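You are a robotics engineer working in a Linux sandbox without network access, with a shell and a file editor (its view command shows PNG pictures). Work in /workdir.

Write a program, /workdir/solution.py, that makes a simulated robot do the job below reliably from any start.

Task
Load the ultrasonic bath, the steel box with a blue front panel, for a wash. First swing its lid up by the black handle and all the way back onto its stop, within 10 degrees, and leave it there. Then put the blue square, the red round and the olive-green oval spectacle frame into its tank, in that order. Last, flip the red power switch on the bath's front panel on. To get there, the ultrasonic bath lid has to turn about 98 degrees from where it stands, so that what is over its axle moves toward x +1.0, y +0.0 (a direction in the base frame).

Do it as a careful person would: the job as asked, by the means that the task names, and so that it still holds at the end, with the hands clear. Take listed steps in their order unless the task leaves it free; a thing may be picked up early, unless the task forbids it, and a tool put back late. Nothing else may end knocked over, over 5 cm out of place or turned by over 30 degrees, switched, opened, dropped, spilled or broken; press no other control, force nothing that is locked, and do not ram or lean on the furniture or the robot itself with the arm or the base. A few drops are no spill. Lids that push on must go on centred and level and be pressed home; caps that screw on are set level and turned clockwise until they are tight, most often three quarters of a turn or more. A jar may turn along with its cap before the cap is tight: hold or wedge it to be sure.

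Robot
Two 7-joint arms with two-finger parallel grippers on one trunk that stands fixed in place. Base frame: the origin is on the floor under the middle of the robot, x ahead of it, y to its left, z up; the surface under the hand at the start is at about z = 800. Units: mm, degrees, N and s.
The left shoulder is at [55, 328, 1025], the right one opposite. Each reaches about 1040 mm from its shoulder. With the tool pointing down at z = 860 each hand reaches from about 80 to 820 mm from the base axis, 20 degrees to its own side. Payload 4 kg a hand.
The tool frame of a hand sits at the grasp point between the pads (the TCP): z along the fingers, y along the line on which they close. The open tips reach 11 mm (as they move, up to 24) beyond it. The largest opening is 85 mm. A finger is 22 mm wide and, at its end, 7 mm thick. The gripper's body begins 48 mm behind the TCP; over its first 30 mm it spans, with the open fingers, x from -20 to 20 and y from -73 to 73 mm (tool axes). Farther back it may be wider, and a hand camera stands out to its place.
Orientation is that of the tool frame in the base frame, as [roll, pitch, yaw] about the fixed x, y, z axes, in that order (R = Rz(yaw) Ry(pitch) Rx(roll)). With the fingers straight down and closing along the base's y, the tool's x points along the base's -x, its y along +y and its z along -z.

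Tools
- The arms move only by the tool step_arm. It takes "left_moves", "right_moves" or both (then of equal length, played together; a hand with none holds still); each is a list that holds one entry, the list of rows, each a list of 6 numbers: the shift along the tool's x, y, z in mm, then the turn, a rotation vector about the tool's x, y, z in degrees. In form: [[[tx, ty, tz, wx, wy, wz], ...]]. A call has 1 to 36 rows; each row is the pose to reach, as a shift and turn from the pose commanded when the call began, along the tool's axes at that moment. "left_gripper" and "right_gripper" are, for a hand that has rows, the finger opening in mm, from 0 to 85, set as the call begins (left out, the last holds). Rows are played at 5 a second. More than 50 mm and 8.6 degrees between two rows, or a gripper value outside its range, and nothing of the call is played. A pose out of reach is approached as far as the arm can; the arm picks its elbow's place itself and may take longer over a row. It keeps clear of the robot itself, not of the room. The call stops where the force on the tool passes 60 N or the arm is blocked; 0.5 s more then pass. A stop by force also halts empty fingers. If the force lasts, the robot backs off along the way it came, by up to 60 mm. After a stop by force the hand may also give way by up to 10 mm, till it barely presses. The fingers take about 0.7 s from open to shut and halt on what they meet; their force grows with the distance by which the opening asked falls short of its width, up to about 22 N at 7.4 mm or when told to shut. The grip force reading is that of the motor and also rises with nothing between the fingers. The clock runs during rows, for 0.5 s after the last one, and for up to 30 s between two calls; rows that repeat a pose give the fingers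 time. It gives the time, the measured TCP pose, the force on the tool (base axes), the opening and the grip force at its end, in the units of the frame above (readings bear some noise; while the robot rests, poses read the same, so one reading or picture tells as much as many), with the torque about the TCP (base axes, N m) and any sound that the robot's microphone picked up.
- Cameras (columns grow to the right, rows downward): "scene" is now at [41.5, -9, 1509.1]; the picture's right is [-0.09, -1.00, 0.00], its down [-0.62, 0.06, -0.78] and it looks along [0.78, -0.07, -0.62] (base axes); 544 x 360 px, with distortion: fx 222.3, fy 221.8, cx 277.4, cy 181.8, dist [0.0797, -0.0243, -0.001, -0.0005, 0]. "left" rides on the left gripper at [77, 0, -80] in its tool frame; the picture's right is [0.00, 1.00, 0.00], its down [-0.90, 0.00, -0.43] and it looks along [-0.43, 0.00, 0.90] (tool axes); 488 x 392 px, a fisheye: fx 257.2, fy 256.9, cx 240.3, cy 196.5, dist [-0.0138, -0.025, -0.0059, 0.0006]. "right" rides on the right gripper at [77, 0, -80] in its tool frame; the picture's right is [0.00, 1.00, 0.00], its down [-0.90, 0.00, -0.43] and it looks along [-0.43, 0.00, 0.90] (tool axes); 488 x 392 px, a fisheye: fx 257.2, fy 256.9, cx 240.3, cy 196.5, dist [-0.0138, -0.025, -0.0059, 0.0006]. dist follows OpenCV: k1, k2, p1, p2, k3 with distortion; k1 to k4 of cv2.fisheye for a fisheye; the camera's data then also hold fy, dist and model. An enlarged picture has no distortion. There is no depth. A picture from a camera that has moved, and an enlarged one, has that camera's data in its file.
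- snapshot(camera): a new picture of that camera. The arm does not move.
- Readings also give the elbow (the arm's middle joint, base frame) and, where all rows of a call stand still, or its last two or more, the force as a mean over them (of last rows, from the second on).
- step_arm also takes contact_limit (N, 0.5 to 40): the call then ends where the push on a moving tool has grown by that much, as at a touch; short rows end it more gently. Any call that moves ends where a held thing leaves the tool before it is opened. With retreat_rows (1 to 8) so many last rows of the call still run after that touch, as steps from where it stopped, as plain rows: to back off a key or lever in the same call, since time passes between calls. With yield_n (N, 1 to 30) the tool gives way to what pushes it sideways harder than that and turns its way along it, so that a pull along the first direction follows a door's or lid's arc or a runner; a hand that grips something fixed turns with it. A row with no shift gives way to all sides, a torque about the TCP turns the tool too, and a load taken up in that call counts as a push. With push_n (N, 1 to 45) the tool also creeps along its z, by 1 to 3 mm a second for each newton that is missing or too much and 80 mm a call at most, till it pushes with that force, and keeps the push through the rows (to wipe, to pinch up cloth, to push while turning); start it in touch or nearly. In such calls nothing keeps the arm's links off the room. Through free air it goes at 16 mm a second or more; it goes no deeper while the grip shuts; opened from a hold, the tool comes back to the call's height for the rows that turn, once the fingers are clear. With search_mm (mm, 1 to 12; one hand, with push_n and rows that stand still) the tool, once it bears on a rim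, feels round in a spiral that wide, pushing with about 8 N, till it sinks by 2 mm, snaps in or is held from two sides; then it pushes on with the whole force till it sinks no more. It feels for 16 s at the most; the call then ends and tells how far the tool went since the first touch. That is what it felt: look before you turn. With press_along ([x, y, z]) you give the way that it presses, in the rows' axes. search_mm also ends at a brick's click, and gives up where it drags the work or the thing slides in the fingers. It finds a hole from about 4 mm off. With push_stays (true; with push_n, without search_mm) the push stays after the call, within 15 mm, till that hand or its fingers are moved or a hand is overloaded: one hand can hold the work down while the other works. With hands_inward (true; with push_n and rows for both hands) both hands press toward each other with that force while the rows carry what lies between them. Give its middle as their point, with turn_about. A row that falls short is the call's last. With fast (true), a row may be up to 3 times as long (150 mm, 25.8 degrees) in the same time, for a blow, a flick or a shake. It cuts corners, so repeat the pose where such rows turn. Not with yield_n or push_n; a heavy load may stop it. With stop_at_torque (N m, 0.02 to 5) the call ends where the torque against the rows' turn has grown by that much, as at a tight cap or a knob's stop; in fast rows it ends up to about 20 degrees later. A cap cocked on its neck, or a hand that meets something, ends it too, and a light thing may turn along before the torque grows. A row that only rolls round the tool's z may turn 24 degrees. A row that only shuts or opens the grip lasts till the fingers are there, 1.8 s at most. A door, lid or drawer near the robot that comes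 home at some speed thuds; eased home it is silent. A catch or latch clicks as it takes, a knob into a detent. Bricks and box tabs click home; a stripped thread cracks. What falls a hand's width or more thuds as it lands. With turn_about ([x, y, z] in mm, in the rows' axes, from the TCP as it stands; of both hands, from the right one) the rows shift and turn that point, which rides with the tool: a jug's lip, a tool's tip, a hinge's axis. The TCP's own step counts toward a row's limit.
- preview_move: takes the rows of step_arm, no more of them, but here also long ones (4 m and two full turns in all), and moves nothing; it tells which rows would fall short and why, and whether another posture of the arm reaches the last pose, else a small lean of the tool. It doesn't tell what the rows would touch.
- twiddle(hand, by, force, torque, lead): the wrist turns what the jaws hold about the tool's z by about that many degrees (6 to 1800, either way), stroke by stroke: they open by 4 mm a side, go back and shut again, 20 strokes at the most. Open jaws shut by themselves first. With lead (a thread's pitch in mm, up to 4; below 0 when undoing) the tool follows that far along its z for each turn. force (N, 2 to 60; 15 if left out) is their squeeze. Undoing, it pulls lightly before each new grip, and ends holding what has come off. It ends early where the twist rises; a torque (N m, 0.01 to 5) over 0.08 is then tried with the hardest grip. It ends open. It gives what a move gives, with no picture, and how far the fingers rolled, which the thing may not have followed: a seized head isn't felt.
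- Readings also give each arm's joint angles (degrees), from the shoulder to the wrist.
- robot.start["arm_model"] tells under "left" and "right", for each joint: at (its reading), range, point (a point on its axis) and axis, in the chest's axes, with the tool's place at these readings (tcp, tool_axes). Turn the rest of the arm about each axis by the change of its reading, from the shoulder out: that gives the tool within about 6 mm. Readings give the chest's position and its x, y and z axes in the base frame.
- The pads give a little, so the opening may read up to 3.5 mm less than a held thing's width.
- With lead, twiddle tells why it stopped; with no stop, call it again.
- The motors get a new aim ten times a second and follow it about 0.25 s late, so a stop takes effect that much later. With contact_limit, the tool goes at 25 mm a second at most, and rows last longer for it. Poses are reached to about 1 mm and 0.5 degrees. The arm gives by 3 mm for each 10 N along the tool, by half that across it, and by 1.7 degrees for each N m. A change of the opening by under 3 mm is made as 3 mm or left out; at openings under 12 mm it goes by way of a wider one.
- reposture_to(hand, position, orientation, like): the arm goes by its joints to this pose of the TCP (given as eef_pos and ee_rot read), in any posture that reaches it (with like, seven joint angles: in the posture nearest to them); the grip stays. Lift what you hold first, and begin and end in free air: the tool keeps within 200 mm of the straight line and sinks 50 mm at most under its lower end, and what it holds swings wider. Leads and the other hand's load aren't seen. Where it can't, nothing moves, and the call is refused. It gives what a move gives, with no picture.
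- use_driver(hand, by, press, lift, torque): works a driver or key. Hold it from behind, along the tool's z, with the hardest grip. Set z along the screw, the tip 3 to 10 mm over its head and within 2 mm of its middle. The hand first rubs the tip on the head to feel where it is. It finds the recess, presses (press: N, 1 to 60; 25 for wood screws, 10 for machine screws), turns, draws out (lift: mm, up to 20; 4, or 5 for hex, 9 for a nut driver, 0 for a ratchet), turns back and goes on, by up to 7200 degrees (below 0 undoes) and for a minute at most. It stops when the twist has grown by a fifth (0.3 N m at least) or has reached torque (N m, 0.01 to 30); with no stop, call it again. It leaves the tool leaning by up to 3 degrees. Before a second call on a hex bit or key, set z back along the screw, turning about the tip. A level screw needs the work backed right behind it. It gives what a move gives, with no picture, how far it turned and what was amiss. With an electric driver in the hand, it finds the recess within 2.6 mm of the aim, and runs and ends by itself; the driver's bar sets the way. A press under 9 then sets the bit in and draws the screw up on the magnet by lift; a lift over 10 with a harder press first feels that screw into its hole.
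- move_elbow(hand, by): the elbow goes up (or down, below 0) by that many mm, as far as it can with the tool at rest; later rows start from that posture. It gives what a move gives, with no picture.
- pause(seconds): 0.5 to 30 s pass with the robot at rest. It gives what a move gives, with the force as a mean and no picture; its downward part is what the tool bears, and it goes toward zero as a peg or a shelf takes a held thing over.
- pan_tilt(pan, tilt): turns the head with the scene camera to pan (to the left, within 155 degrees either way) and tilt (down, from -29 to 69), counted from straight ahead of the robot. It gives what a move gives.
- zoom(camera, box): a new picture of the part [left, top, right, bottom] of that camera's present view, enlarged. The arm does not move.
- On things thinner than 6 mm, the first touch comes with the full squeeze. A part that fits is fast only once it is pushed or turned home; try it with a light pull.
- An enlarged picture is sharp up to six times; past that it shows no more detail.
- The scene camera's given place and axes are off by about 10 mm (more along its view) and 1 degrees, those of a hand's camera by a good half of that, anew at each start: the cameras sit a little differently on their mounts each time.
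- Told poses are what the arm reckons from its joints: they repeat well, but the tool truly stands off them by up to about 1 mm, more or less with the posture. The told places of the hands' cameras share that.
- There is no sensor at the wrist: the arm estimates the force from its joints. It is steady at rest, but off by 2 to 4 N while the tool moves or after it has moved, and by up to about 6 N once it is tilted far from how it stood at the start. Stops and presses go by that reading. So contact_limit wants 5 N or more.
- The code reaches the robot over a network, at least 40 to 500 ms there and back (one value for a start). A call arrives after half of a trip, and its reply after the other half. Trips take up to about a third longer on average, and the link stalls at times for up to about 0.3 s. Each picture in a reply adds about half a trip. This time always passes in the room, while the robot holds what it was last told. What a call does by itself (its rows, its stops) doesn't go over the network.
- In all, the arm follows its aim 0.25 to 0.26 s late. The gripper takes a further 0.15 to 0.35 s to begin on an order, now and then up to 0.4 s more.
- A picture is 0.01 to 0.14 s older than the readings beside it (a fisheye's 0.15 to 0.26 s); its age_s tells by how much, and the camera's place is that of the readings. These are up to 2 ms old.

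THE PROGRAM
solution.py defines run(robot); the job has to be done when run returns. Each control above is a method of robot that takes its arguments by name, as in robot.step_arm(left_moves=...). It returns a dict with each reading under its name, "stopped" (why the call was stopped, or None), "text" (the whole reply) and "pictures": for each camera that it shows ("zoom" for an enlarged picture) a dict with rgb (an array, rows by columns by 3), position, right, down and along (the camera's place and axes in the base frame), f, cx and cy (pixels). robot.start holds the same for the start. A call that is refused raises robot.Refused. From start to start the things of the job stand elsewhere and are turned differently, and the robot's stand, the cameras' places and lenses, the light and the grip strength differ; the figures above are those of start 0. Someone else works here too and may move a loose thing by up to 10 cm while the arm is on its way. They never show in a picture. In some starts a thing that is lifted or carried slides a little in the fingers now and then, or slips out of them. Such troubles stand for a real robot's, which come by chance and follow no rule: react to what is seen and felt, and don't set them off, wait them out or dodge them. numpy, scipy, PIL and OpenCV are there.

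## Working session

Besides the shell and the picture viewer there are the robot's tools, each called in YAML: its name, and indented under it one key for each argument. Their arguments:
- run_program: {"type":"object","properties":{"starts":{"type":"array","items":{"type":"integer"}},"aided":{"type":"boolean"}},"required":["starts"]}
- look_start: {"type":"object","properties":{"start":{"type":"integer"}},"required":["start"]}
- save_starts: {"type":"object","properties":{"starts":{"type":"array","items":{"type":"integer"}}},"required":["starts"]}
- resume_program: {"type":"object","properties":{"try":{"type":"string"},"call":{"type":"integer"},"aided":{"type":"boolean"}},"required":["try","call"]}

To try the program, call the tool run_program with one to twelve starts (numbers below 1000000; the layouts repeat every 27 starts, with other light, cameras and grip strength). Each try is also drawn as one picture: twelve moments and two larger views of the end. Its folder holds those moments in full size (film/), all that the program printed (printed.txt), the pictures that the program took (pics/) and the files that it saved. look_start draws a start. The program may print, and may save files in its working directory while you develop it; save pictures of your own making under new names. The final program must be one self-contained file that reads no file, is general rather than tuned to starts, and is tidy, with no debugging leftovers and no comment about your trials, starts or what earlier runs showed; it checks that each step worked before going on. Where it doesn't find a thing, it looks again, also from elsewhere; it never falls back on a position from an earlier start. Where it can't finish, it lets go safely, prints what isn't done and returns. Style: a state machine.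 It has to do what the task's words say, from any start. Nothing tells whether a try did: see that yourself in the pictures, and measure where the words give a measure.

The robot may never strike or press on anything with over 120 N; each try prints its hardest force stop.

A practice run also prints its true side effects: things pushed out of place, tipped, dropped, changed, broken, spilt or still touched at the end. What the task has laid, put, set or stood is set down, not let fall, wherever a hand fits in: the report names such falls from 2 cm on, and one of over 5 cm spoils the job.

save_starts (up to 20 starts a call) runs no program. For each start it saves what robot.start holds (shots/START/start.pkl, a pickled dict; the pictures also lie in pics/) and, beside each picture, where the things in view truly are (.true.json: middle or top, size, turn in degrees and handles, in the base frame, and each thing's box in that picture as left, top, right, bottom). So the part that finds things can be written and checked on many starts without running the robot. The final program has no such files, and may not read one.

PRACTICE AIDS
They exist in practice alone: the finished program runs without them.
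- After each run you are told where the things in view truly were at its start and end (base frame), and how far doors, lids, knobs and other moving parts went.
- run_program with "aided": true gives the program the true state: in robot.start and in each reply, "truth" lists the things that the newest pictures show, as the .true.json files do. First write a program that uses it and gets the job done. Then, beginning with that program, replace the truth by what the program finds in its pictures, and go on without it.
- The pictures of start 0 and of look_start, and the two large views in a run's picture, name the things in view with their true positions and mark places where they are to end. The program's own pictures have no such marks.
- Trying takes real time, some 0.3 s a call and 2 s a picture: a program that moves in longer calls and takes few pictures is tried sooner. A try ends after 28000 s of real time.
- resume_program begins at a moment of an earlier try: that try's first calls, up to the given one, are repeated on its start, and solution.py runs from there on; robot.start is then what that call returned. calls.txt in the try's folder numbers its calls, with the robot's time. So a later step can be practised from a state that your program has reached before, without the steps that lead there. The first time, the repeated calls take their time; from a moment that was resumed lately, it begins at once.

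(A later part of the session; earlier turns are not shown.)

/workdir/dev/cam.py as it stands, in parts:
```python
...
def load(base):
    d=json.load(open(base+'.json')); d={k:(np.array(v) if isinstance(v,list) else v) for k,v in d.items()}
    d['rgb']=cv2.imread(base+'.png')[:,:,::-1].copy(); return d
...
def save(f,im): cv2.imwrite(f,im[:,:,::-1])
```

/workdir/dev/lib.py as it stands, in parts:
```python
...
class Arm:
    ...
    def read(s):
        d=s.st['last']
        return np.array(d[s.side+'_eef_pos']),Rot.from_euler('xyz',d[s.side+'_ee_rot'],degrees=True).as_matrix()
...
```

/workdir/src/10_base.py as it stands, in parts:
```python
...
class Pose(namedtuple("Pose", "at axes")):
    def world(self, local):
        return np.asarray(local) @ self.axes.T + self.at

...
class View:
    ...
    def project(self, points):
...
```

run_program:
  starts: [8,9,10,11,12,13,14,15,16,17]
  aided: true

```text
start 8: the program ran to its end; ended at 169 s after 94 calls; force stops 0; side effects: none; picture: runs/011_start8/film.png
truly, at the start (base frame, mm): ultrasonic bath lid middle [613.0, -150.0, 985.0], turned to -0.0 degrees (shut 0.0, open 98.0); square spectacle frame middle [546.0, 180.0, 825.0], turned -90.0 degrees; round spectacle frame middle [606.0, 180.0, 827.0], turned -90.0 degrees; oval spectacle frame middle [667.0, 180.0, 824.0], turned -90.0 degrees; ultrasonic bath power switch middle [476.0, -15.0, 845.0], turned to -0.0 degrees (shut 0.0, open 20.0); ultrasonic bath start button middle [478.0, -270.0, 856.0], slid to -0.0 (shut 0.0, open 4.0); blow-off stand air button middle [585.0, 350.0, 846.0], slid to -0.0 (shut 0.0, open 4.0); measuring jug middle [600.0, -470.0, 872.0], turned -90.0 degrees; right temple middle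 [552.0, 176.0, 830.0], turned to 0.0 degrees (shut 0.0, open 90.0); left temple middle [561.0, 183.0, 830.0], turned to 8.0 degrees (shut 8.0, open 90.0); ultrasonic bath timer middle [473.0, -88.0, 847.0], turned to 0.0 degrees (shut 0.0, open 90.0); right temple middle [612.0, 176.0, 830.0], turned to 0.0 degrees (shut 0.0, open 90.0); unwashed dish middle [580.0, 180.0, 811.0], turned -90.0 degrees; left temple middle [621.0, 183.0, 830.0], turned to 8.0 degrees (shut 8.0, open 90.0)
truly, at the end (base frame, mm): ultrasonic bath lid middle [763.0, -150.0, 1121.0], turned to 98.0 degrees (shut 0.0, open 98.0); ultrasonic tank middle [615.0, -150.0, 934.0], turned -90.0 degrees; oval spectacle frame middle [606.0, -71.0, 914.0], turned -177.0 degrees; ultrasonic bath power switch middle [476.0, -15.0, 847.0], turned to 20.0 degrees (shut 0.0, open 20.0); ultrasonic bath start button middle [478.0, -270.0, 856.0], slid to -0.0 (shut 0.0, open 4.0); measuring jug middle [600.0, -470.0, 872.0], turned -90.0 degrees; blow-off stand air button middle [585.0, 350.0, 846.0], slid to -0.0 (shut 0.0, open 4.0)
truly, parts that move: ultrasonic bath lid turns from 0 (shut) to 98 (open) degrees: -0 at the start, -0 to 98 on the way, 98 at the end; ultrasonic bath power switch turns from 0 (shut) to 20 (open) degrees: -0 at the start, -0 to 20 on the way, 20 at the end; ultrasonic bath start button slides from 0 (shut) to 4 (open) mm: -0 at the start, -0 to -0 on the way, -0 at the end; blow-off stand air button slides from 0 (shut) to 4 (open) mm: -0 at the start, -0 to -0 on the way, -0 at the end; right temple turns from 0 (shut) to 90 (open) degrees: 0 at the start, 0 to 0 on the way, 0 at the end; left temple turns from 8 (shut) to 90 (open) degrees: 8 at the start, 8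 to 8 on the way, 8 at the end; ultrasonic bath timer turns from 0 (shut) to 90 (open) degrees: 0 at the start, 0 to 0 on the way, 0 at the end; right temple turns from 0 (shut) to 90 (open) degrees: 0 at the start, 0 to 0 on the way, 0 at the end
top 79 pitch 48 True
square right 24.0 23.5 None None True 1.0 0
round right 24.4 24.0 None None True 1.0 0
oval left 23.5 23.5 None None True 1.0 0

start 9: the program ran to its end; ended at 160 s after 94 calls; force stops 0; side effects: none; picture: runs/011_start9/film.png
truly, at the start (base frame, mm): ultrasonic bath lid middle [663.0, -150.0, 985.0], turned to -0.0 degrees (shut 0.0, open 98.0); square spectacle frame middle [546.0, 180.0, 825.0], turned -90.0 degrees; round spectacle frame middle [606.0, 180.0, 827.0], turned -90.0 degrees; oval spectacle frame middle [667.0, 180.0, 824.0], turned -90.0 degrees; ultrasonic bath power switch middle [526.0, -15.0, 845.0], turned to -0.0 degrees (shut 0.0, open 20.0); ultrasonic bath start button middle [528.0, -270.0, 856.0], slid to -0.0 (shut 0.0, open 4.0); measuring jug middle [600.0, -470.0, 872.0], turned -90.0 degrees; right temple middle [552.0, 176.0, 830.0], turned to 0.0 degrees (shut 0.0, open 90.0); left temple middle [561.0, 183.0, 830.0], turned to 8.0 degrees (shut 8.0, open 90.0); blow-off stand air button middle [635.0, 350.0, 846.0], slid to -0.0 (shut 0.0, open 4.0); ultrasonic bath timer middle [523.0, -88.0, 847.0], turned to 0.0 degrees (shut 0.0, open 90.0); right temple middle [612.0, 176.0, 830.0], turned to 0.0 degrees (shut 0.0, open 90.0); unwashed dish middle [580.0, 180.0, 811.0], turned -90.0 degrees; left temple middle [621.0, 183.0, 830.0], turned to 8.0 degrees (shut 8.0, open 90.0)
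truly, at the end (base frame, mm): ultrasonic bath lid middle [812.0, -150.0, 1122.0], turned to 97.6 degrees (shut 0.0, open 98.0); ultrasonic tank middle [665.0, -150.0, 934.0], turned -90.0 degrees; oval spectacle frame middle [637.0, -71.0, 914.0], turned -179.0 degrees; ultrasonic bath power switch middle [526.0, -15.0, 847.0], turned to 20.0 degrees (shut 0.0, open 20.0); measuring jug middle [600.0, -470.0, 872.0], turned -90.0 degrees; ultrasonic bath start button middle [528.0, -270.0, 856.0], slid to -0.0 (shut 0.0, open 4.0); blow-off stand air button middle [635.0, 350.0, 846.0], slid to -0.0 (shut 0.0, open 4.0)
truly, parts that move: ultrasonic bath lid turns from 0 (shut) to 98 (open) degrees: -0 at the start, -0 to 98 on the way, 97.6 at the end; ultrasonic bath power switch turns from 0 (shut) to 20 (open) degrees: -0 at the start, -0 to 20 on the way, 20 at the end; ultrasonic bath start button slides from 0 (shut) to 4 (open) mm: -0 at the start, -0 to -0 on the way, -0 at the end; right temple turns from 0 (shut) to 90 (open) degrees: 0 at the start, 0 to 0 on the way, 0 at the end; left temple turns from 8 (shut) to 90 (open) degrees: 8 at the start, 8 to 8 on the way, 8 at the end; blow-off stand air button slides from 0 (shut) to 4 (open) mm: -0 at the start, -0 to -0 on the way, -0 at the end; ultrasonic bath timer turns from 0 (shut) to 90 (open) degrees: 0 at the start, 0 to 0 on the way, 0 at the end; right temple turns from 0 (shut) to 90 (open) degrees: 0 at the start, 0 to 0 on the way, 0 at the end
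top 76 pitch 43 True
square right 24.0 24.0 None None True 2.0 0
round right 24.0 24.0 None None True -0.0 0
oval left 24.0 24.0 None None True 1.0 0

start 10: the program ran to its end; ended at 161 s after 92 calls; force stops 0; side effects: dirty frame was dropped, not set down; square spectacle frame was let fall 29 cm into its place; picture: runs/011_start10/film.png
truly, at the start (base frame, mm): ultrasonic bath lid middle [613.0, -50.0, 985.0], turned to -0.0 degrees (shut 0.0, open 98.0); square spectacle frame middle [545.0, 280.0, 825.0], turned -90.0 degrees; round spectacle frame middle [605.0, 280.0, 827.0], turned -90.0 degrees; oval spectacle frame middle [666.0, 280.0, 824.0], turned -90.0 degrees; ultrasonic bath power switch middle [476.0, 85.0, 845.0], turned to -0.0 degrees (shut 0.0, open 20.0); ultrasonic bath start button middle [478.0, -170.0, 856.0], slid to -0.0 (shut 0.0, open 4.0); measuring jug middle [599.0, -370.0, 872.0], turned -90.0 degrees; right temple middle [551.0, 276.0, 830.0], turned to 0.0 degrees (shut 0.0, open 90.0); left temple middle [560.0, 283.0, 830.0], turned to 8.0 degrees (shut 8.0, open 90.0); blow-off stand air button middle [585.0, 450.0, 846.0], slid to -0.0 (shut 0.0, open 4.0); right temple middle [611.0, 276.0, 830.0], turned to 0.0 degrees (shut 0.0, open 90.0); unwashed dish middle [579.0, 280.0, 811.0], turned -90.0 degrees; left temple middle [620.0, 283.0, 830.0], turned to 8.0 degrees (shut 8.0, open 90.0); right temple middle [671.0, 276.0, 829.0], turned to -0.0 degrees (shut 0.0, open 90.0); left temple middle [681.0, 283.0, 829.0], turned to 8.0 degrees (shut 8.0, open 90.0); ultrasonic bath timer middle [473.0, 12.0, 847.0], turned to 0.0 degrees (shut 0.0, open 90.0)
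truly, at the end (base frame, mm): ultrasonic bath lid middle [763.0, -50.0, 1121.0], turned to 98.0 degrees (shut 0.0, open 98.0); square spectacle frame middle [382.0, 447.0, 820.0], turned -119.0 degrees; ultrasonic tank middle [615.0, -50.0, 934.0], turned -90.0 degrees; oval spectacle frame middle [606.0, 29.0, 914.0], turned -177.0 degrees; ultrasonic bath power switch middle [476.0, 85.0, 847.0], turned to 20.0 degrees (shut 0.0, open 20.0); left temple middle [373.0, 456.0, 810.0], turned to 8.0 degrees (shut 8.0, open 90.0); blow-off stand air button middle [585.0, 450.0, 846.0], slid to -0.0 (shut 0.0, open 4.0); measuring jug middle [599.0, -370.0, 872.0], turned -90.0 degrees; ultrasonic bath start button middle [478.0, -170.0, 856.0], slid to -0.0 (shut 0.0, open 4.0)
truly, parts that move: ultrasonic bath lid turns from 0 (shut) to 98 (open) degrees: -0 at the start, -0 to 98 on the way, 98 at the end; ultrasonic bath power switch turns from 0 (shut) to 20 (open) degrees: -0 at the start, -0 to 20 on the way, 20 at the end; ultrasonic bath start button slides from 0 (shut) to 4 (open) mm: -0 at the start, -0 to -0 on the way, -0 at the end; right temple turns from 0 (shut) to 90 (open) degrees: 0 at the start, 0 to 0 on the way, 0 at the end; left temple turns from 8 (shut) to 90 (open) degrees: 8 at the start, 8 to 8 on the way, 8 at the end; blow-off stand air button slides from 0 (shut) to 4 (open) mm: -0 at the start, -0 to -0 on the way, -0 at the end; right temple turns from 0 (shut) to 90 (open) degrees: 0 at the start, 0 to 0 on the way, 0 at the end; left temple turns from 8 (shut) to 90 (open) degrees: 8 at the start, 8 to 8 on the way, 8 at the end
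top 76 pitch 45 True
lost square the left arm finds no posture: it found no way there; nothing moved {'name': 'square spectacle frame', 'centre': [546.0, 284.0, 1041.0], 'size': [137.0, 13.0, 43.0], 'yaw': -88.0, 'tilt': 1, 'foot_top_z': [1019.0, 1062.0]}
{'name': 'square spectacle frame', 'centre': [329.0, 475.0, 1116.0], 'size': [137.0, 13.0, 43.0], 'yaw': -124.0, 'tilt': 4, 'foot_top_z': [1090.0, 1142.0]}
round left 24.1 24.1 None None True 0.0 0
oval left 24.1 24.1 None None True 1.0 0

start 11: the program ran to its end; ended at 194 s after 94 calls; force stops 0; side effects: none; picture: runs/011_start11/film.png
truly, at the start (base frame, mm): ultrasonic bath lid middle [663.0, -100.0, 985.0], turned to -0.0 degrees (shut 0.0, open 98.0); square spectacle frame middle [476.0, 230.0, 825.0], turned -90.0 degrees; round spectacle frame middle [536.0, 230.0, 827.0], turned -90.0 degrees; oval spectacle frame middle [597.0, 230.0, 824.0], turned -90.0 degrees; ultrasonic bath power switch middle [526.0, 35.0, 845.0], turned to -0.0 degrees (shut 0.0, open 20.0); measuring jug middle [530.0, -420.0, 872.0], turned -90.0 degrees; ultrasonic bath start button middle [528.0, -220.0, 856.0], slid to -0.0 (shut 0.0, open 4.0); right temple middle [482.0, 226.0, 830.0], turned to 0.0 degrees (shut 0.0, open 90.0); left temple middle [491.0, 233.0, 830.0], turned to 8.0 degrees (shut 8.0, open 90.0); right temple middle [542.0, 226.0, 830.0], turned to 0.0 degrees (shut 0.0, open 90.0); left temple middle [551.0, 233.0, 830.0], turned to 8.0 degrees (shut 8.0, open 90.0); unwashed dish middle [510.0, 230.0, 811.0], turned -90.0 degrees; blow-off stand air button middle [635.0, 400.0, 846.0], slid to -0.0 (shut 0.0, open 4.0); right temple middle [602.0, 226.0, 829.0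], turned to -0.0 degrees (shut 0.0, open 90.0); left temple middle [612.0, 233.0, 829.0], turned to 8.0 degrees (shut 8.0, open 90.0); ultrasonic bath timer middle [523.0, -38.0, 847.0], turned to 0.0 degrees (shut 0.0, open 90.0)
truly, at the end (base frame, mm): ultrasonic bath lid middle [812.0, -100.0, 1122.0], turned to 97.6 degrees (shut 0.0, open 98.0); ultrasonic tank middle [665.0, -100.0, 934.0], turned -90.0 degrees; oval spectacle frame middle [655.0, -22.0, 914.0], turned -177.0 degrees; ultrasonic bath power switch middle [526.0, 35.0, 847.0], turned to 20.0 degrees (shut 0.0, open 20.0); measuring jug middle [530.0, -420.0, 872.0], turned -90.0 degrees; ultrasonic bath start button middle [528.0, -220.0, 856.0], slid to -0.0 (shut 0.0, open 4.0); blow-off stand air button middle [635.0, 400.0, 846.0], slid to -0.0 (shut 0.0, open 4.0)
truly, parts that move: ultrasonic bath lid turns from 0 (shut) to 98 (open) degrees: -0 at the start, -0 to 98 on the way, 97.6 at the end; ultrasonic bath power switch turns from 0 (shut) to 20 (open) degrees: -0 at the start, -0 to 20 on the way, 20 at the end; ultrasonic bath start button slides from 0 (shut) to 4 (open) mm: -0 at the start, -0 to -0 on the way, -0 at the end; right temple turns from 0 (shut) to 90 (open) degrees: 0 at the start, 0 to 0 on the way, 0 at the end; left temple turns from 8 (shut) to 90 (open) degrees: 8 at the start, 8 to 8 on the way, 8 at the end; right temple turns from 0 (shut) to 90 (open) degrees: 0 at the start, 0 to 0 on the way, 0 at the end; left temple turns from 8 (shut) to 90 (open) degrees: 8 at the start, 8 to 8 on the way, 8 at the end; blow-off stand air button slides from 0 (shut) to 4 (open) mm: -0 at the start, -0 to -0 on the way, -0 at the end
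top 74 pitch 41 True
square right 24.0 24.0 None None True 1.0 0
round right 24.0 24.0 None None True -1.0 0
oval left 24.0 24.0 None None True 1.0 0

start 12: the program ran to its end; ended at 169 s after 90 calls; force stops 0; side effects: none; picture: runs/011_start12/film.png
truly, at the start (base frame, mm): ultrasonic bath lid middle [613.0, -200.0, 985.0], turned to -0.0 degrees (shut 0.0, open 98.0); square spectacle frame middle [307.0, 130.0, 825.0], turned -90.0 degrees; round spectacle frame middle [367.0, 130.0, 827.0], turned -90.0 degrees; oval spectacle frame middle [428.0, 130.0, 824.0], turned -90.0 degrees; ultrasonic bath power switch middle [476.0, -65.0, 845.0], turned to -0.0 degrees (shut 0.0, open 20.0); ultrasonic bath start button middle [478.0, -320.0, 856.0], slid to -0.0 (shut 0.0, open 4.0); measuring jug middle [361.0, -520.0, 872.0], turned -90.0 degrees; blow-off stand air button middle [585.0, 300.0, 846.0], slid to -0.0 (shut 0.0, open 4.0); ultrasonic bath timer middle [473.0, -138.0, 847.0], turned to 0.0 degrees (shut 0.0, open 90.0); left temple middle [382.0, 133.0, 830.0], turned to 8.0 degrees (shut 8.0, open 90.0); left temple middle [322.0, 133.0, 830.0], turned to 8.0 degrees (shut 8.0, open 90.0); right temple middle [373.0, 126.0, 830.0], turned to 0.0 degrees (shut 0.0, open 90.0); left temple middle [443.0, 133.0, 829.0], turned to 8.0 degrees (shut 8.0, open 90.0); right temple middle [433.0, 126.0, 829.0], turned to -0.0 degrees (shut 0.0, open 90.0); right temple middle [313.0, 126.0, 830.0], turned to 0.0 degrees (shut 0.0, open 90.0); unwashed dish middle [341.0, 130.0, 811.0], turned -90.0 degrees
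truly, at the end (base frame, mm): ultrasonic bath lid middle [763.0, -200.0, 1121.0], turned to 98.0 degrees (shut 0.0, open 98.0); square spectacle frame middle [618.0, -266.0, 915.0], turned -174.0 degrees; ultrasonic tank middle [615.0, -200.0, 934.0], turned -90.0 degrees; round spectacle frame middle [607.0, -194.0, 917.0], turned -177.0 degrees; oval spectacle frame middle [608.0, -122.0, 914.0], turned -178.0 degrees; ultrasonic bath power switch middle [476.0, -65.0, 847.0], turned to 20.0 degrees (shut 0.0, open 20.0); measuring jug middle [361.0, -520.0, 872.0], turned -90.0 degrees; ultrasonic bath start button middle [478.0, -320.0, 856.0], slid to -0.0 (shut 0.0, open 4.0); right temple middle [615.0, -272.0, 920.0], turned to 0.2 degrees (shut 0.0, open 90.0); left temple middle [623.0, -280.0, 920.0], turned to 8.0 degrees (shut 8.0, open 90.0); plano lens blank middle [325.0, 720.0, 804.0], turned 90.0 degrees; blow-off stand air button middle [585.0, 300.0, 846.0], slid to -0.0 (shut 0.0, open 4.0); left temple middle [611.0, -209.0, 920.0], turned to 8.0 degrees (shut 8.0, open 90.0); right temple middle [603.0, -200.0, 920.0], turned to 0.0 degrees (shut 0.0, open 90.0)
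truly, parts that move: ultrasonic bath lid turns from 0 (shut) to 98 (open) degrees: -0 at the start, -0 to 98 on the way, 98 at the end; ultrasonic bath power switch turns from 0 (shut) to 20 (open) degrees: -0 at the start, -0 to 20 on the way, 20 at the end; ultrasonic bath start button slides from 0 (shut) to 4 (open) mm: -0 at the start, -0 to -0 on the way, -0 at the end; blow-off stand air button slides from 0 (shut) to 4 (open) mm: -0 at the start, -0 to -0 on the way, -0 at the end; ultrasonic bath timer turns from 0 (shut) to 90 (open) degrees: 0 at the start, 0 to 0 on the way, 0 at the end; left temple turns from 8 (shut) to 90 (open) degrees: 8 at the start, 8 to 8 on the way, 8 at the end; left temple turns from 8 (shut) to 90 (open) degrees: 8 at the start, 8 to 8 on the way, 8 at the end; right temple turns from 0 (shut) to 90 (open) degrees: 0 at the start, 0 to 0 on the way, 0 at the end
top 80 pitch 48 True
square right 24.0 22.4 None None True 2.0 0
round right 23.7 23.7 None None True 1.0 0
oval right 23.7 23.7 None None True 0.0 0

start 13: the program ran to its end; ended at 177 s after 90 calls; force stops 0; side effects: none; picture: runs/011_start13/film.png
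truly, at the start (base frame, mm): ultrasonic bath lid middle [613.0, -100.0, 985.0], turned to -0.0 degrees (shut 0.0, open 98.0); square spectacle frame middle [337.0, 230.0, 825.0], turned -90.0 degrees; round spectacle frame middle [397.0, 230.0, 827.0], turned -90.0 degrees; oval spectacle frame middle [458.0, 230.0, 824.0], turned -90.0 degrees; ultrasonic bath power switch middle [476.0, 35.0, 845.0], turned to -0.0 degrees (shut 0.0, open 20.0); measuring jug middle [391.0, -420.0, 872.0], turned -90.0 degrees; ultrasonic bath start button middle [478.0, -220.0, 856.0], slid to -0.0 (shut 0.0, open 4.0); left temple middle [352.0, 233.0, 830.0], turned to 8.0 degrees (shut 8.0, open 90.0); left temple middle [412.0, 233.0, 830.0], turned to 8.0 degrees (shut 8.0, open 90.0); right temple middle [403.0, 226.0, 830.0], turned to 0.0 degrees (shut 0.0, open 90.0); right temple middle [343.0, 226.0, 830.0], turned to 0.0 degrees (shut 0.0, open 90.0); right temple middle [463.0, 226.0, 829.0], turned to -0.0 degrees (shut 0.0, open 90.0); left temple middle [473.0, 233.0, 829.0], turned to 8.0 degrees (shut 8.0, open 90.0); unwashed dish middle [371.0, 230.0, 811.0], turned -90.0 degrees; blow-off stand air button middle [585.0, 400.0, 846.0], slid to -0.0 (shut 0.0, open 4.0); ultrasonic bath timer middle [473.0, -38.0, 847.0], turned to 0.0 degrees (shut 0.0, open 90.0)
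truly, at the end (base frame, mm): ultrasonic bath lid middle [763.0, -100.0, 1121.0], turned to 98.0 degrees (shut 0.0, open 98.0); square spectacle frame middle [605.0, -166.0, 915.0], turned -177.0 degrees; ultrasonic tank middle [615.0, -100.0, 934.0], turned -90.0 degrees; round spectacle frame middle [605.0, -93.0, 917.0], turned -178.0 degrees; oval spectacle frame middle [605.0, -21.0, 914.0], turned -177.0 degrees; ultrasonic bath power switch middle [476.0, 35.0, 847.0], turned to 20.0 degrees (shut 0.0, open 20.0); measuring jug middle [391.0, -420.0, 872.0], turned -90.0 degrees; blow-off stand air button middle [585.0, 400.0, 846.0], slid to -0.0 (shut 0.0, open 4.0); ultrasonic bath start button middle [478.0, -220.0, 856.0], slid to -0.0 (shut 0.0, open 4.0); unwashed dish middle [371.0, 230.0, 811.0], turned -90.0 degrees
truly, parts that move: ultrasonic bath lid turns from 0 (shut) to 98 (open) degrees: -0 at the start, -0 to 98 on the way, 98 at the end; ultrasonic bath power switch turns from 0 (shut) to 20 (open) degrees: -0 at the start, -0 to 20 on the way, 20 at the end; ultrasonic bath start button slides from 0 (shut) to 4 (open) mm: -0 at the start, -0 to -0 on the way, -0 at the end; left temple turns from 8 (shut) to 90 (open) degrees: 8 at the start, 8 to 8 on the way, 8 at the end; left temple turns from 8 (shut) to 90 (open) degrees: 8 at the start, 8 to 8 on the way, 8 at the end; right temple turns from 0 (shut) to 90 (open) degrees: 0 at the start, 0 to 0 on the way, 0 at the end; right temple turns from 0 (shut) to 90 (open) degrees: 0 at the start, 0 to 0.1 on the way, 0.1 at the end; right temple turns from 0 (shut) to 90 (open) degrees: -0 at the start, -0 to -0 on the way, -0 at the end
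top 77 pitch 46 True
square right 24.0 23.6 None None True -0.0 0
round right 24.0 24.0 None None True -0.0 0
oval right 24.0 24.0 None None True -0.0 0

start 14: the program ran to its end; ended at 165 s after 94 calls; force stops 0; side effects: none; picture: runs/011_start14/film.png
truly, at the start (base frame, mm): ultrasonic bath lid middle [613.0, -150.0, 985.0], turned to -0.0 degrees (shut 0.0, open 98.0); square spectacle frame middle [381.0, 281.0, 825.0], turned -90.0 degrees; round spectacle frame middle [441.0, 281.0, 827.0], turned -90.0 degrees; oval spectacle frame middle [501.0, 281.0, 824.0], turned -90.0 degrees; ultrasonic bath power switch middle [476.0, -15.0, 845.0], turned to -0.0 degrees (shut 0.0, open 20.0); measuring jug middle [435.0, -370.0, 872.0], turned -90.0 degrees; ultrasonic bath start button middle [478.0, -270.0, 856.0], slid to -0.0 (shut 0.0, open 4.0); left temple middle [396.0, 284.0, 830.0], turned to 8.0 degrees (shut 8.0, open 90.0); right temple middle [387.0, 277.0, 830.0], turned to 0.0 degrees (shut 0.0, open 90.0); right temple middle [447.0, 277.0, 830.0], turned to 0.0 degrees (shut 0.0, open 90.0); left temple middle [456.0, 284.0, 830.0], turned to 8.0 degrees (shut 8.0, open 90.0); unwashed dish middle [415.0, 281.0, 811.0], turned -90.0 degrees; right temple middle [506.0, 277.0, 829.0], turned to 0.0 degrees (shut 0.0, open 90.0); left temple middle [516.0, 284.0, 829.0], turned to 8.0 degrees (shut 8.0, open 90.0); blow-off stand air button middle [585.0, 350.0, 846.0], slid to -0.0 (shut 0.0, open 4.0); ultrasonic bath timer middle [473.0, -88.0, 847.0], turned to 0.0 degrees (shut 0.0, open 90.0)
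truly, at the end (base frame, mm): ultrasonic bath lid middle [763.0, -150.0, 1121.0], turned to 98.0 degrees (shut 0.0, open 98.0); ultrasonic tank middle [615.0, -150.0, 934.0], turned -90.0 degrees; oval spectacle frame middle [605.0, -73.0, 914.0], turned -177.0 degrees; ultrasonic bath power switch middle [476.0, -15.0, 847.0], turned to 20.0 degrees (shut 0.0, open 20.0); measuring jug middle [435.0, -370.0, 872.0], turned -90.0 degrees; ultrasonic bath start button middle [478.0, -270.0, 856.0], slid to -0.0 (shut 0.0, open 4.0); unwashed dish middle [415.0, 281.0, 811.0], turned -90.0 degrees; blow-off stand air button middle [585.0, 350.0, 846.0], slid to -0.0 (shut 0.0, open 4.0)
truly, parts that move: ultrasonic bath lid turns from 0 (shut) to 98 (open) degrees: -0 at the start, -0 to 98 on the way, 98 at the end; ultrasonic bath power switch turns from 0 (shut) to 20 (open) degrees: -0 at the start, -0 to 20 on the way, 20 at the end; ultrasonic bath start button slides from 0 (shut) to 4 (open) mm: -0 at the start, -0 to -0 on the way, -0 at the end; left temple turns from 8 (shut) to 90 (open) degrees: 8 at the start, 8 to 8 on the way, 8 at the end; right temple turns from 0 (shut) to 90 (open) degrees: 0 at the start, 0 to 0 on the way, 0 at the end; right temple turns from 0 (shut) to 90 (open) degrees: 0 at the start, 0 to 0 on the way, 0 at the end; left temple turns from 8 (shut) to 90 (open) degrees: 8 at the start, 8 to 8 on the way, 8 at the end; right temple turns from 0 (shut) to 90 (open) degrees: 0 at the start, 0 to 0 on the way, -0 at the end
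top 79 pitch 48 False
square right 24.1 24.1 None None True 1.0 0
round right 24.4 24.1 None None True 0.0 0
oval left 24.1 24.1 None None True 1.0 0

start 15: the program ran to its end; ended at 158 s after 90 calls; force stops 0; side effects: none; picture: runs/011_start15/film.png
truly, at the start (base frame, mm): ultrasonic bath lid middle [663.0, -200.0, 985.0], turned to -0.0 degrees (shut 0.0, open 98.0); square spectacle frame middle [506.0, 130.0, 825.0], turned -90.0 degrees; round spectacle frame middle [566.0, 130.0, 827.0], turned -90.0 degrees; oval spectacle frame middle [627.0, 130.0, 824.0], turned -90.0 degrees; ultrasonic bath power switch middle [526.0, -65.0, 845.0], turned to -0.0 degrees (shut 0.0, open 20.0); ultrasonic bath start button middle [528.0, -320.0, 856.0], slid to -0.0 (shut 0.0, open 4.0); measuring jug middle [560.0, -520.0, 872.0], turned -90.0 degrees; ultrasonic bath timer middle [523.0, -138.0, 847.0], turned to 0.0 degrees (shut 0.0, open 90.0); blow-off stand air button middle [635.0, 300.0, 846.0], slid to -0.0 (shut 0.0, open 4.0); left temple middle [521.0, 133.0, 830.0], turned to 8.0 degrees (shut 8.0, open 90.0); right temple middle [512.0, 126.0, 830.0], turned to 0.0 degrees (shut 0.0, open 90.0); right temple middle [572.0, 126.0, 830.0], turned to 0.0 degrees (shut 0.0, open 90.0); left temple middle [581.0, 133.0, 830.0], turned to 8.0 degrees (shut 8.0, open 90.0); unwashed dish middle [540.0, 130.0, 811.0], turned -90.0 degrees; right temple middle [632.0, 126.0, 829.0], turned to -0.0 degrees (shut 0.0, open 90.0)
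truly, at the end (base frame, mm): ultrasonic bath lid middle [813.0, -200.0, 1122.0], turned to 97.9 degrees (shut 0.0, open 98.0); square spectacle frame middle [656.0, -265.0, 915.0], turned -177.0 degrees; ultrasonic tank middle [665.0, -200.0, 934.0], turned -90.0 degrees; round spectacle frame middle [658.0, -193.0, 917.0], turned -174.0 degrees; oval spectacle frame middle [656.0, -122.0, 914.0], turned -177.0 degrees; ultrasonic bath power switch middle [526.0, -65.0, 847.0], turned to 20.0 degrees (shut 0.0, open 20.0); measuring jug middle [560.0, -520.0, 872.0], turned -90.0 degrees; ultrasonic bath start button middle [528.0, -320.0, 856.0], slid to -0.0 (shut 0.0, open 4.0); plano lens blank middle [375.0, 720.0, 804.0], turned 90.0 degrees; right temple middle [652.0, -270.0, 920.0], turned to 0.1 degrees (shut 0.0, open 90.0); left temple middle [660.0, -279.0, 920.0], turned to 8.0 degrees (shut 8.0, open 90.0)
truly, parts that move: ultrasonic bath lid turns from 0 (shut) to 98 (open) degrees: -0 at the start, -0 to 98 on the way, 97.9 at the end; ultrasonic bath power switch turns from 0 (shut) to 20 (open) degrees: -0 at the start, -0 to 20 on the way, 20 at the end; ultrasonic bath start button slides from 0 (shut) to 4 (open) mm: -0 at the start, -0 to -0 on the way, -0 at the end; ultrasonic bath timer turns from 0 (shut) to 90 (open) degrees: 0 at the start, 0 to 0 on the way, 0 at the end; blow-off stand air button slides from 0 (shut) to 4 (open) mm: -0 at the start, -0 to -0 on the way, -0 at the end; left temple turns from 8 (shut) to 90 (open) degrees: 8 at the start, 8 to 8 on the way, 8 at the end; right temple turns from 0 (shut) to 90 (open) degrees: 0 at the start, 0 to 0 on the way, 0 at the end; right temple turns from 0 (shut) to 90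 (open) degrees: 0 at the start, 0 to 0 on the way, 0 at the end
top 77 pitch 44 True
square right 23.9 23.9 None None True -0.0 0
round right 23.9 23.7 None None True -0.0 0
oval right 23.9 23.9 None None False -1.0 0

start 16: the program ran to its end; ended at 156 s after 94 calls; force stops 0; side effects: none; picture: runs/011_start16/film.png
truly, at the start (base frame, mm): ultrasonic bath lid middle [663.0, -100.0, 985.0], turned to -0.0 degrees (shut 0.0, open 98.0); square spectacle frame middle [587.0, 230.0, 825.0], turned -90.0 degrees; round spectacle frame middle [647.0, 230.0, 827.0], turned -90.0 degrees; oval spectacle frame middle [708.0, 230.0, 824.0], turned -90.0 degrees; ultrasonic bath power switch middle [526.0, 35.0, 845.0], turned to -0.0 degrees (shut 0.0, open 20.0); ultrasonic bath start button middle [528.0, -220.0, 856.0], slid to -0.0 (shut 0.0, open 4.0); measuring jug middle [641.0, -420.0, 872.0], turned -90.0 degrees; right temple middle [593.0, 226.0, 830.0], turned to 0.0 degrees (shut 0.0, open 90.0); left temple middle [602.0, 233.0, 830.0], turned to 8.0 degrees (shut 8.0, open 90.0); blow-off stand air button middle [635.0, 400.0, 846.0], slid to -0.0 (shut 0.0, open 4.0); unwashed dish middle [621.0, 230.0, 811.0], turned -90.0 degrees; right temple middle [653.0, 226.0, 830.0], turned to 0.0 degrees (shut 0.0, open 90.0); left temple middle [662.0, 233.0, 830.0], turned to 8.0 degrees (shut 8.0, open 90.0); ultrasonic bath timer middle [523.0, -38.0, 847.0], turned to 0.0 degrees (shut 0.0, open 90.0)
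truly, at the end (base frame, mm): ultrasonic bath lid middle [811.0, -100.0, 1122.0], turned to 97.3 degrees (shut 0.0, open 98.0); ultrasonic tank middle [665.0, -100.0, 934.0], turned -90.0 degrees; oval spectacle frame middle [656.0, -23.0, 914.0], turned -177.0 degrees; ultrasonic bath power switch middle [526.0, 35.0, 847.0], turned to 20.0 degrees (shut 0.0, open 20.0); measuring jug middle [641.0, -420.0, 872.0], turned -90.0 degrees; ultrasonic bath start button middle [528.0, -220.0, 856.0], slid to -0.0 (shut 0.0, open 4.0); blow-off stand air button middle [635.0, 400.0, 846.0], slid to -0.0 (shut 0.0, open 4.0)
truly, parts that move: ultrasonic bath lid turns from 0 (shut) to 98 (open) degrees: -0 at the start, -0 to 97.4 on the way, 97.3 at the end; ultrasonic bath power switch turns from 0 (shut) to 20 (open) degrees: -0 at the start, -0 to 20 on the way, 20 at the end; ultrasonic bath start button slides from 0 (shut) to 4 (open) mm: -0 at the start, -0 to -0 on the way, -0 at the end; right temple turns from 0 (shut) to 90 (open) degrees: 0 at the start, 0 to 0 on the way, 0 at the end; left temple turns from 8 (shut) to 90 (open) degrees: 8 at the start, 8 to 8 on the way, 8 at the end; blow-off stand air button slides from 0 (shut) to 4 (open) mm: -0 at the start, -0 to -0 on the way, -0 at the end; right temple turns from 0 (shut) to 90 (open) degrees: 0 at the start, 0 to 0 on the way, 0 at the end; left temple turns from 8 (shut) to 90 (open) degrees: 8 at the start, 8 to 8 on the way, 8 at the end
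top 74 pitch 40 True
square right 24.6 24.6 None None True -1.0 0
round left 24.2 24.2 None None False -1.0 0
oval left 24.2 24.2 None None True -0.0 0

start 17: the program ran to its end; ended at 171 s after 90 calls; force stops 0; side effects: none; picture: runs/011_start17/film.png
truly, at the start (base frame, mm): ultrasonic bath lid middle [613.0, -100.0, 985.0], turned to -0.0 degrees (shut 0.0, open 98.0); square spectacle frame middle [381.0, 188.0, 825.0], turned -90.0 degrees; round spectacle frame middle [441.0, 188.0, 827.0], turned -90.0 degrees; oval spectacle frame middle [502.0, 188.0, 824.0], turned -90.0 degrees; ultrasonic bath power switch middle [476.0, 35.0, 845.0], turned to -0.0 degrees (shut 0.0, open 20.0); measuring jug middle [435.0, -463.0, 872.0], turned -90.0 degrees; ultrasonic bath start button middle [478.0, -220.0, 856.0], slid to -0.0 (shut 0.0, open 4.0); left temple middle [396.0, 191.0, 830.0], turned to 8.0 degrees (shut 8.0, open 90.0); right temple middle [387.0, 184.0, 830.0], turned to 0.0 degrees (shut 0.0, open 90.0); left temple middle [456.0, 191.0, 830.0], turned to 8.0 degrees (shut 8.0, open 90.0); right temple middle [447.0, 184.0, 830.0], turned to 0.0 degrees (shut 0.0, open 90.0); unwashed dish middle [415.0, 188.0, 811.0], turned -90.0 degrees; blow-off stand air button middle [585.0, 400.0, 846.0], slid to -0.0 (shut 0.0, open 4.0); right temple middle [507.0, 184.0, 829.0], turned to -0.0 degrees (shut 0.0, open 90.0); left temple middle [517.0, 191.0, 829.0], turned to 8.0 degrees (shut 8.0, open 90.0); ultrasonic bath timer middle [473.0, -38.0, 847.0], turned to 0.0 degrees (shut 0.0, open 90.0)
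truly, at the end (base frame, mm): ultrasonic bath lid middle [763.0, -100.0, 1121.0], turned to 98.0 degrees (shut 0.0, open 98.0); square spectacle frame middle [606.0, -164.0, 915.0], turned -177.0 degrees; ultrasonic tank middle [615.0, -100.0, 934.0], turned -90.0 degrees; round spectacle frame middle [605.0, -93.0, 917.0], turned -177.0 degrees; oval spectacle frame middle [605.0, -21.0, 914.0], turned -177.0 degrees; ultrasonic bath power switch middle [476.0, 35.0, 847.0], turned to 20.0 degrees (shut 0.0, open 20.0); measuring jug middle [435.0, -463.0, 872.0], turned -90.0 degrees; blow-off stand air button middle [585.0, 400.0, 846.0], slid to -0.0 (shut 0.0, open 4.0); ultrasonic bath start button middle [478.0, -220.0, 856.0], slid to -0.0 (shut 0.0, open 4.0); unwashed dish middle [415.0, 188.0, 811.0], turned -90.0 degrees
truly, parts that move: ultrasonic bath lid turns from 0 (shut) to 98 (open) degrees: -0 at the start, -0 to 98 on the way, 98 at the end; ultrasonic bath power switch turns from 0 (shut) to 20 (open) degrees: -0 at the start, -0 to 20 on the way, 20 at the end; ultrasonic bath start button slides from 0 (shut) to 4 (open) mm: -0 at the start, -0 to -0 on the way, -0 at the end; left temple turns from 8 (shut) to 90 (open) degrees: 8 at the start, 8 to 8 on the way, 8 at the end; right temple turns from 0 (shut) to 90 (open) degrees: 0 at the start, 0 to 0 on the way, 0 at the end; left temple turns from 8 (shut) to 90 (open) degrees: 8 at the start, 8 to 8 on the way, 8 at the end; right temple turns from 0 (shut) to 90 (open) degrees: 0 at the start, 0 to 0.1 on the way, 0.1 at the end; blow-off stand air button slides from 0 (shut) to 4 (open) mm: -0 at the start, -0 to -0 on the way, -0 at the end
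top 78 pitch 47 True
square right 24.0 24.0 None None True -0.0 0
round right 24.0 24.0 None None True 1.0 0
oval right 24.0 24.0 None None True 0.0 0
```

```bash
cd /workdir && grep -A16 "plan square" runs/011_start10/log.txt | cut -c1-330 | tail -17; echo; grep -A16 "plan square" runs/011_start12/log.txt | cut -c1-200 | tail -9;  python3 - <<'E'
import pickle,numpy as np,cv2
from PIL import Image,ImageDraw
sel=[]
v=pickle.load(open('runs/011_start12/views.pkl','rb'))
sel+=[x for x in v if x[0] in('held square','held2 square','lid1','lid2')]
v=pickle.load(open('runs/011_start10/views.pkl','rb'))
sel+=[x for x in v if x[0] in('zoom round','zoom oval','scene3')]
print(v[-1][2]['square spectacle frame'])
W=Image.new('RGB',(544*4,392*2))
for k,(t,p,_) in enumerate(sel):
    W.paste(Image.fromarray(p['rgb']),((k%4)*544,(k//4)*392));ImageDraw.Draw(W).text(((k%4)*544+3,(k//4)*392+3),t,fill=(255,255,0))
W.save('pics/m1.png')
E
```

```text
# plan square left (array([-4.,  0.,  0.]), np.float64(89.99999999999999)) (array([ 0., -4.,  0.]), np.float64(-179.87822748849553)) [-31.  -74.2 140.1] 25.907218934911157
25 preview_move ['every row is in reach']
26 step_arm left 63.5 [441.1, 280.1, 1009.7] F [-0.7, 2.0, 0.8] w 48.2 q [ -2.  13.  -7.  99.  -2.  68. -94.] []
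27 snapshot ['taken']
28 step_arm left 65.3 [552.4, 280.2, 1010.4] F [1.4, 2.2, 1.6] w 48.2 q [  0.  27.  -5.  78.  -2.  75. -94.] []
29 snapshot ['taken']
30 step_arm left 66.9 [551.4, 284.1, 894.7] F [-0.2, -0.4, -0.6] w 48.2 q [  0.  33.  -4.  90.  -2.  56. -93.] []
31 snapshot ['taken']
32 step_arm left 69.8 [551.2, 280.9, 849.7] F [-0.2, 2.0, 0.4] w 48.2 q [ -0.  37.  -5.  93.  -1.  50. -94.] []
33 step_arm left 71.9 [551.4, 281.0, 849.8] F [-0.3, 1.8, 0.1] w 24.1 q [ -0.  37.  -5.  93.  -1.  50. -94.] []
34 step_arm left 73.1 [550.5, 284.2, 894.4] F [-1.2, 3.2, -2.3] w 24.1 q [ -0.  33.  -5.  90.  -1.  56. -93.] []
35 snapshot ['taken']
# {'name': 'square spectacle frame', 'centre': [546.0, 284.0, 870.0], 'size': [137.0, 13.0, 43.0], 'yaw': -88.0, 'tilt': 1, 'foot_top_z': [849.0, 892.0]}
36 preview_move ['left hand would fall short: row 16, 17, 18, 19, 20, 21, 22, 23, 24 (row 16: joint 6, 7 at its end (1 is at the shoulder); short by 6.0 mm and 91.0 degrees; another posture of the arm reaches the last pose)']
37 step_arm left 75.6 [550.4, 284.1, 1065.2] F [1.2, 0.2, -2.7] w 24.1 q [  0.  25.  -4.  71.  -2.  84. -94.] []
38 snapshot ['taken']
39 preview_move ['every row is in reach']

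32 step_arm right 74.3 [314.7, 130.2, 849.3] F [-0.5, -1.2, -2.8] w 48.0 q [ 36.  50. -46.  85.  38.  62.  -0.] []
33 step_arm right 76.4 [314.6, 130.2, 849.1] F [-0.6, -1.1, -2.8] w 24.0 q [ 36.  50. -47.  85.  38.  62.  -0.] []
34 step_arm right 77.8 [314.2, 130.2, 894.6] F [1.2, -0.1, -1.2] w 24.0 q [ 35.  46. -48.  82.  36.  68.   2.] []
35 snapshot ['taken']
# {'name': 'square spectacle frame', 'centre': [310.0, 130.0, 871.0], 'size': [137.0, 13.0, 43.0], 'yaw': -88.0, 'tilt': 1, 'foot_top_z': [849.0, 892.0]}
36 preview_move ['every row is in reach']
37 step_arm right 83.9 [605.6, -270.5, 982.2] F [0.5, -0.1, -0.9] w 22.1 q [ -9.  39. -31.  68.  19.  78. -20.] []
38 snapshot ['taken']
# {'name': 'square spectacle frame', 'centre': [618.0, -267.0, 958.0], 'size': [137.0, 13.0, 43.0], 'yaw': -174.0, 'tilt': 2, 'foot_top_z': [934.0, 982.0]}
{'name': 'square spectacle frame', 'centre': [382.0, 447.0, 820.0], 'size': [137.0, 13.0, 43.0], 'yaw': -119.0, 'tilt': 156, 'foot_top_z': [798.0, 842.0]}
```

View /workdir/pics/m1.png

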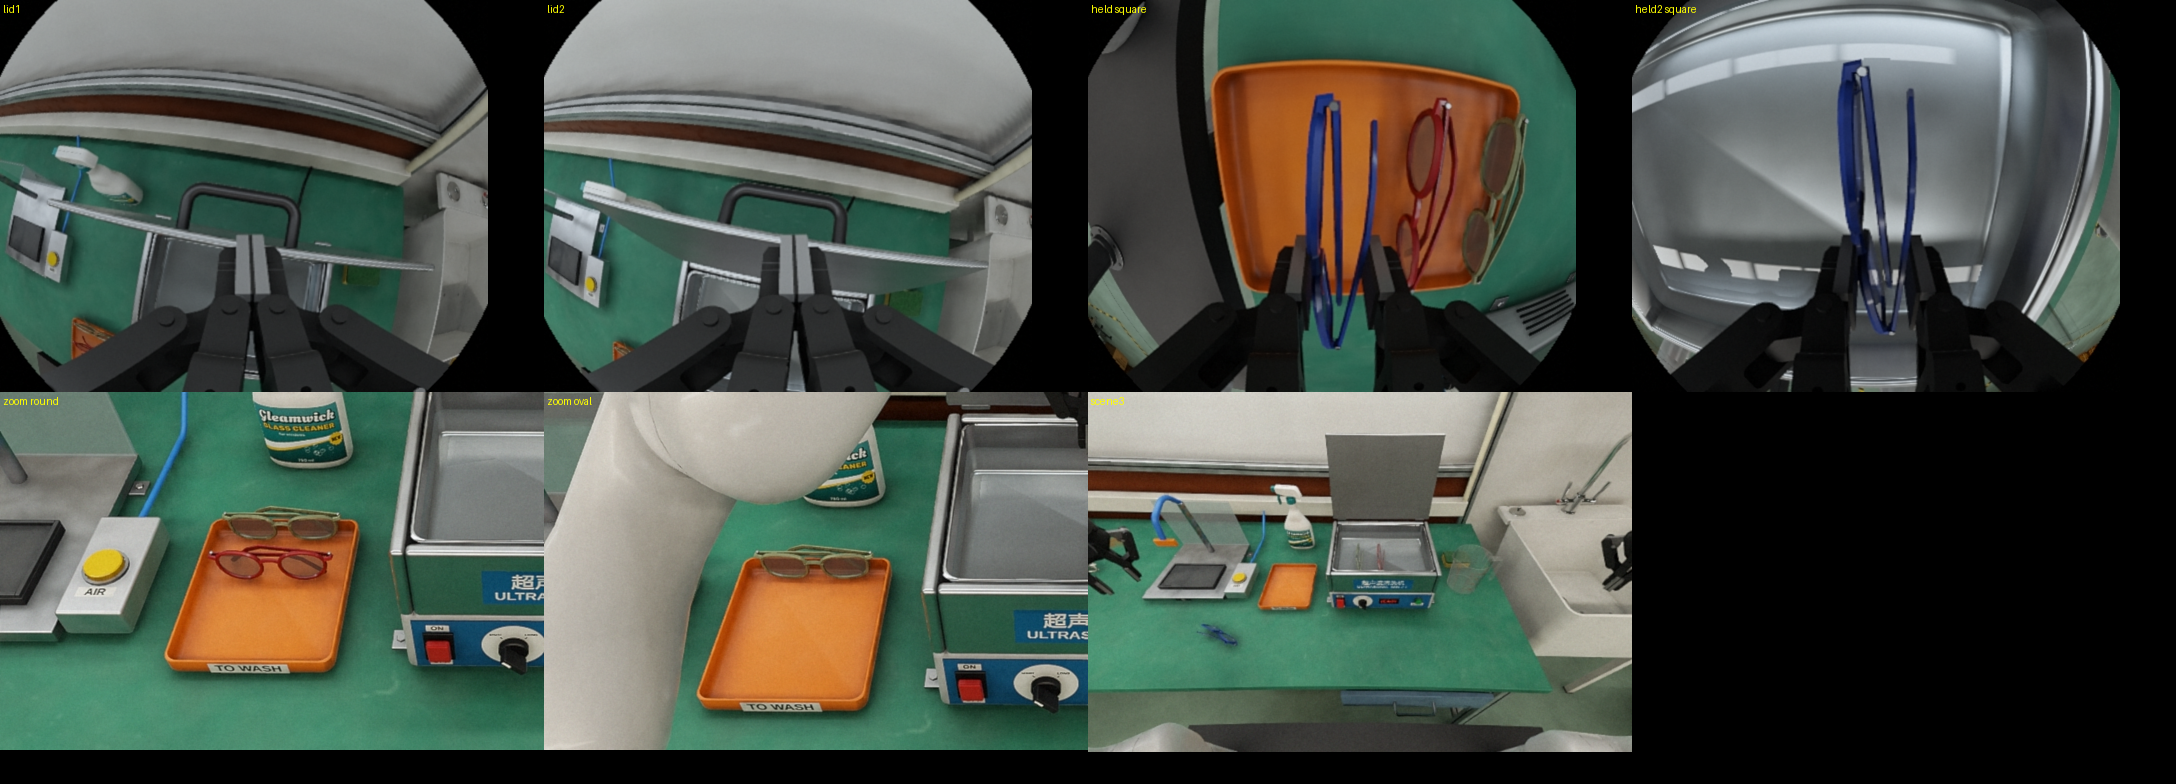

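```bash
cd /workdir && cat > dev/data.py <<'E'
import pickle,glob,sys,numpy as np,cv2
from PIL import Image,ImageDraw
np.set_printoptions(precision=2,suppress=True,linewidth=200)
def source(*n):
    g={}
    exec('\n'.join(open(f).read() for k in n for f in sorted(glob.glob('/workdir/src/%s*'%k))),g);return g
def views(run,g):
    out={}
    for tag,p,truth in pickle.load(open(run+'/views.pkl','rb')):
        v=g['View'](dict(rgb=p['rgb'],f=p['focal'][0],fy=p['focal'][1],cx=p['centre'][0],cy=p['centre'][1],model=p['model'],dist=p['dist']),g['Pose'](p['at'],p['axes']))
        v.truth=truth;out[tag]=v
    return out
RUNS=['/workdir/runs/009_start0']+['/workdir/runs/010_start%d'%i for i in range(1,8)]+['/workdir/runs/011_start%d'%i for i in range(8,18)]
def true_pose(v,name,g):
    t=v.truth[name+' spectacle frame'];return g['Pose'](np.array(t['centre']),g['spin']((t['yaw']+90)*g['Z']))
def crop(v,pts,size=(480,400),margin=25,img=None,draw=True,col=(255,255,0)):
    uv=v.project(pts);lo=uv.min(0)-margin;hi=uv.max(0)+margin
    s=min(size[0]/(hi[0]-lo[0]),size[1]/(hi[1]-lo[1]));c=(lo+hi)/2
    M=np.array([[s,0,size[0]/2-s*c[0]],[0,s,size[1]/2-s*c[1]]])
    im=v.rgb if img is None else (np.dstack([img]*3)*255 if img.ndim==2 else img)
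    im=cv2.warpAffine(np.clip(im,0,255).astype(np.uint8),M,size,flags=cv2.INTER_CUBIC)
    if draw:
        for p in uv@M[:,:2].T+M[:,2]: cv2.circle(im,(int(round(p[0])),int(round(p[1]))),1,col,-1)
    return im
def sheet(ims,cols,f,labels=None):
    h=max(i.shape[0] for i in ims);w=max(i.shape[1] for i in ims)
    W=Image.new('RGB',(w*cols,h*((len(ims)+cols-1)//cols)))
    for k,i in enumerate(ims):
        if i.ndim==2:i=np.dstack([i]*3)*255
        W.paste(Image.fromarray(np.clip(i,0,255).astype(np.uint8)),((k%cols)*w,(k//cols)*h))
        if labels:ImageDraw.Draw(W).text(((k%cols)*w+3,(k//cols)*h+3),labels[k],fill=(255,0,255))
    W.save(f)
E
cat > dev/t1.py <<'E'
from data import *
g=source(10,20,30);F=[g['Spectacles']("square", 43, 5), g['Spectacles']("round", 47, 2), g['Spectacles']("oval", 40, 2.7)]
V=views(RUNS[2],g);ims=[]
for m in F:
    for k,tag in enumerate(('side square','hover square','side oval','hover oval') if m.name=='oval' else ('side square','hover square','side '+m.name,'tank oval')):
        v=V[tag];ims.append(crop(v,true_pose(v,m.name,g).world(m.points),(330,480),12))
sheet(ims,6,'/workdir/pics/m1.png')
E
cd dev && python3 t1.py
```

```text
(no output)
```

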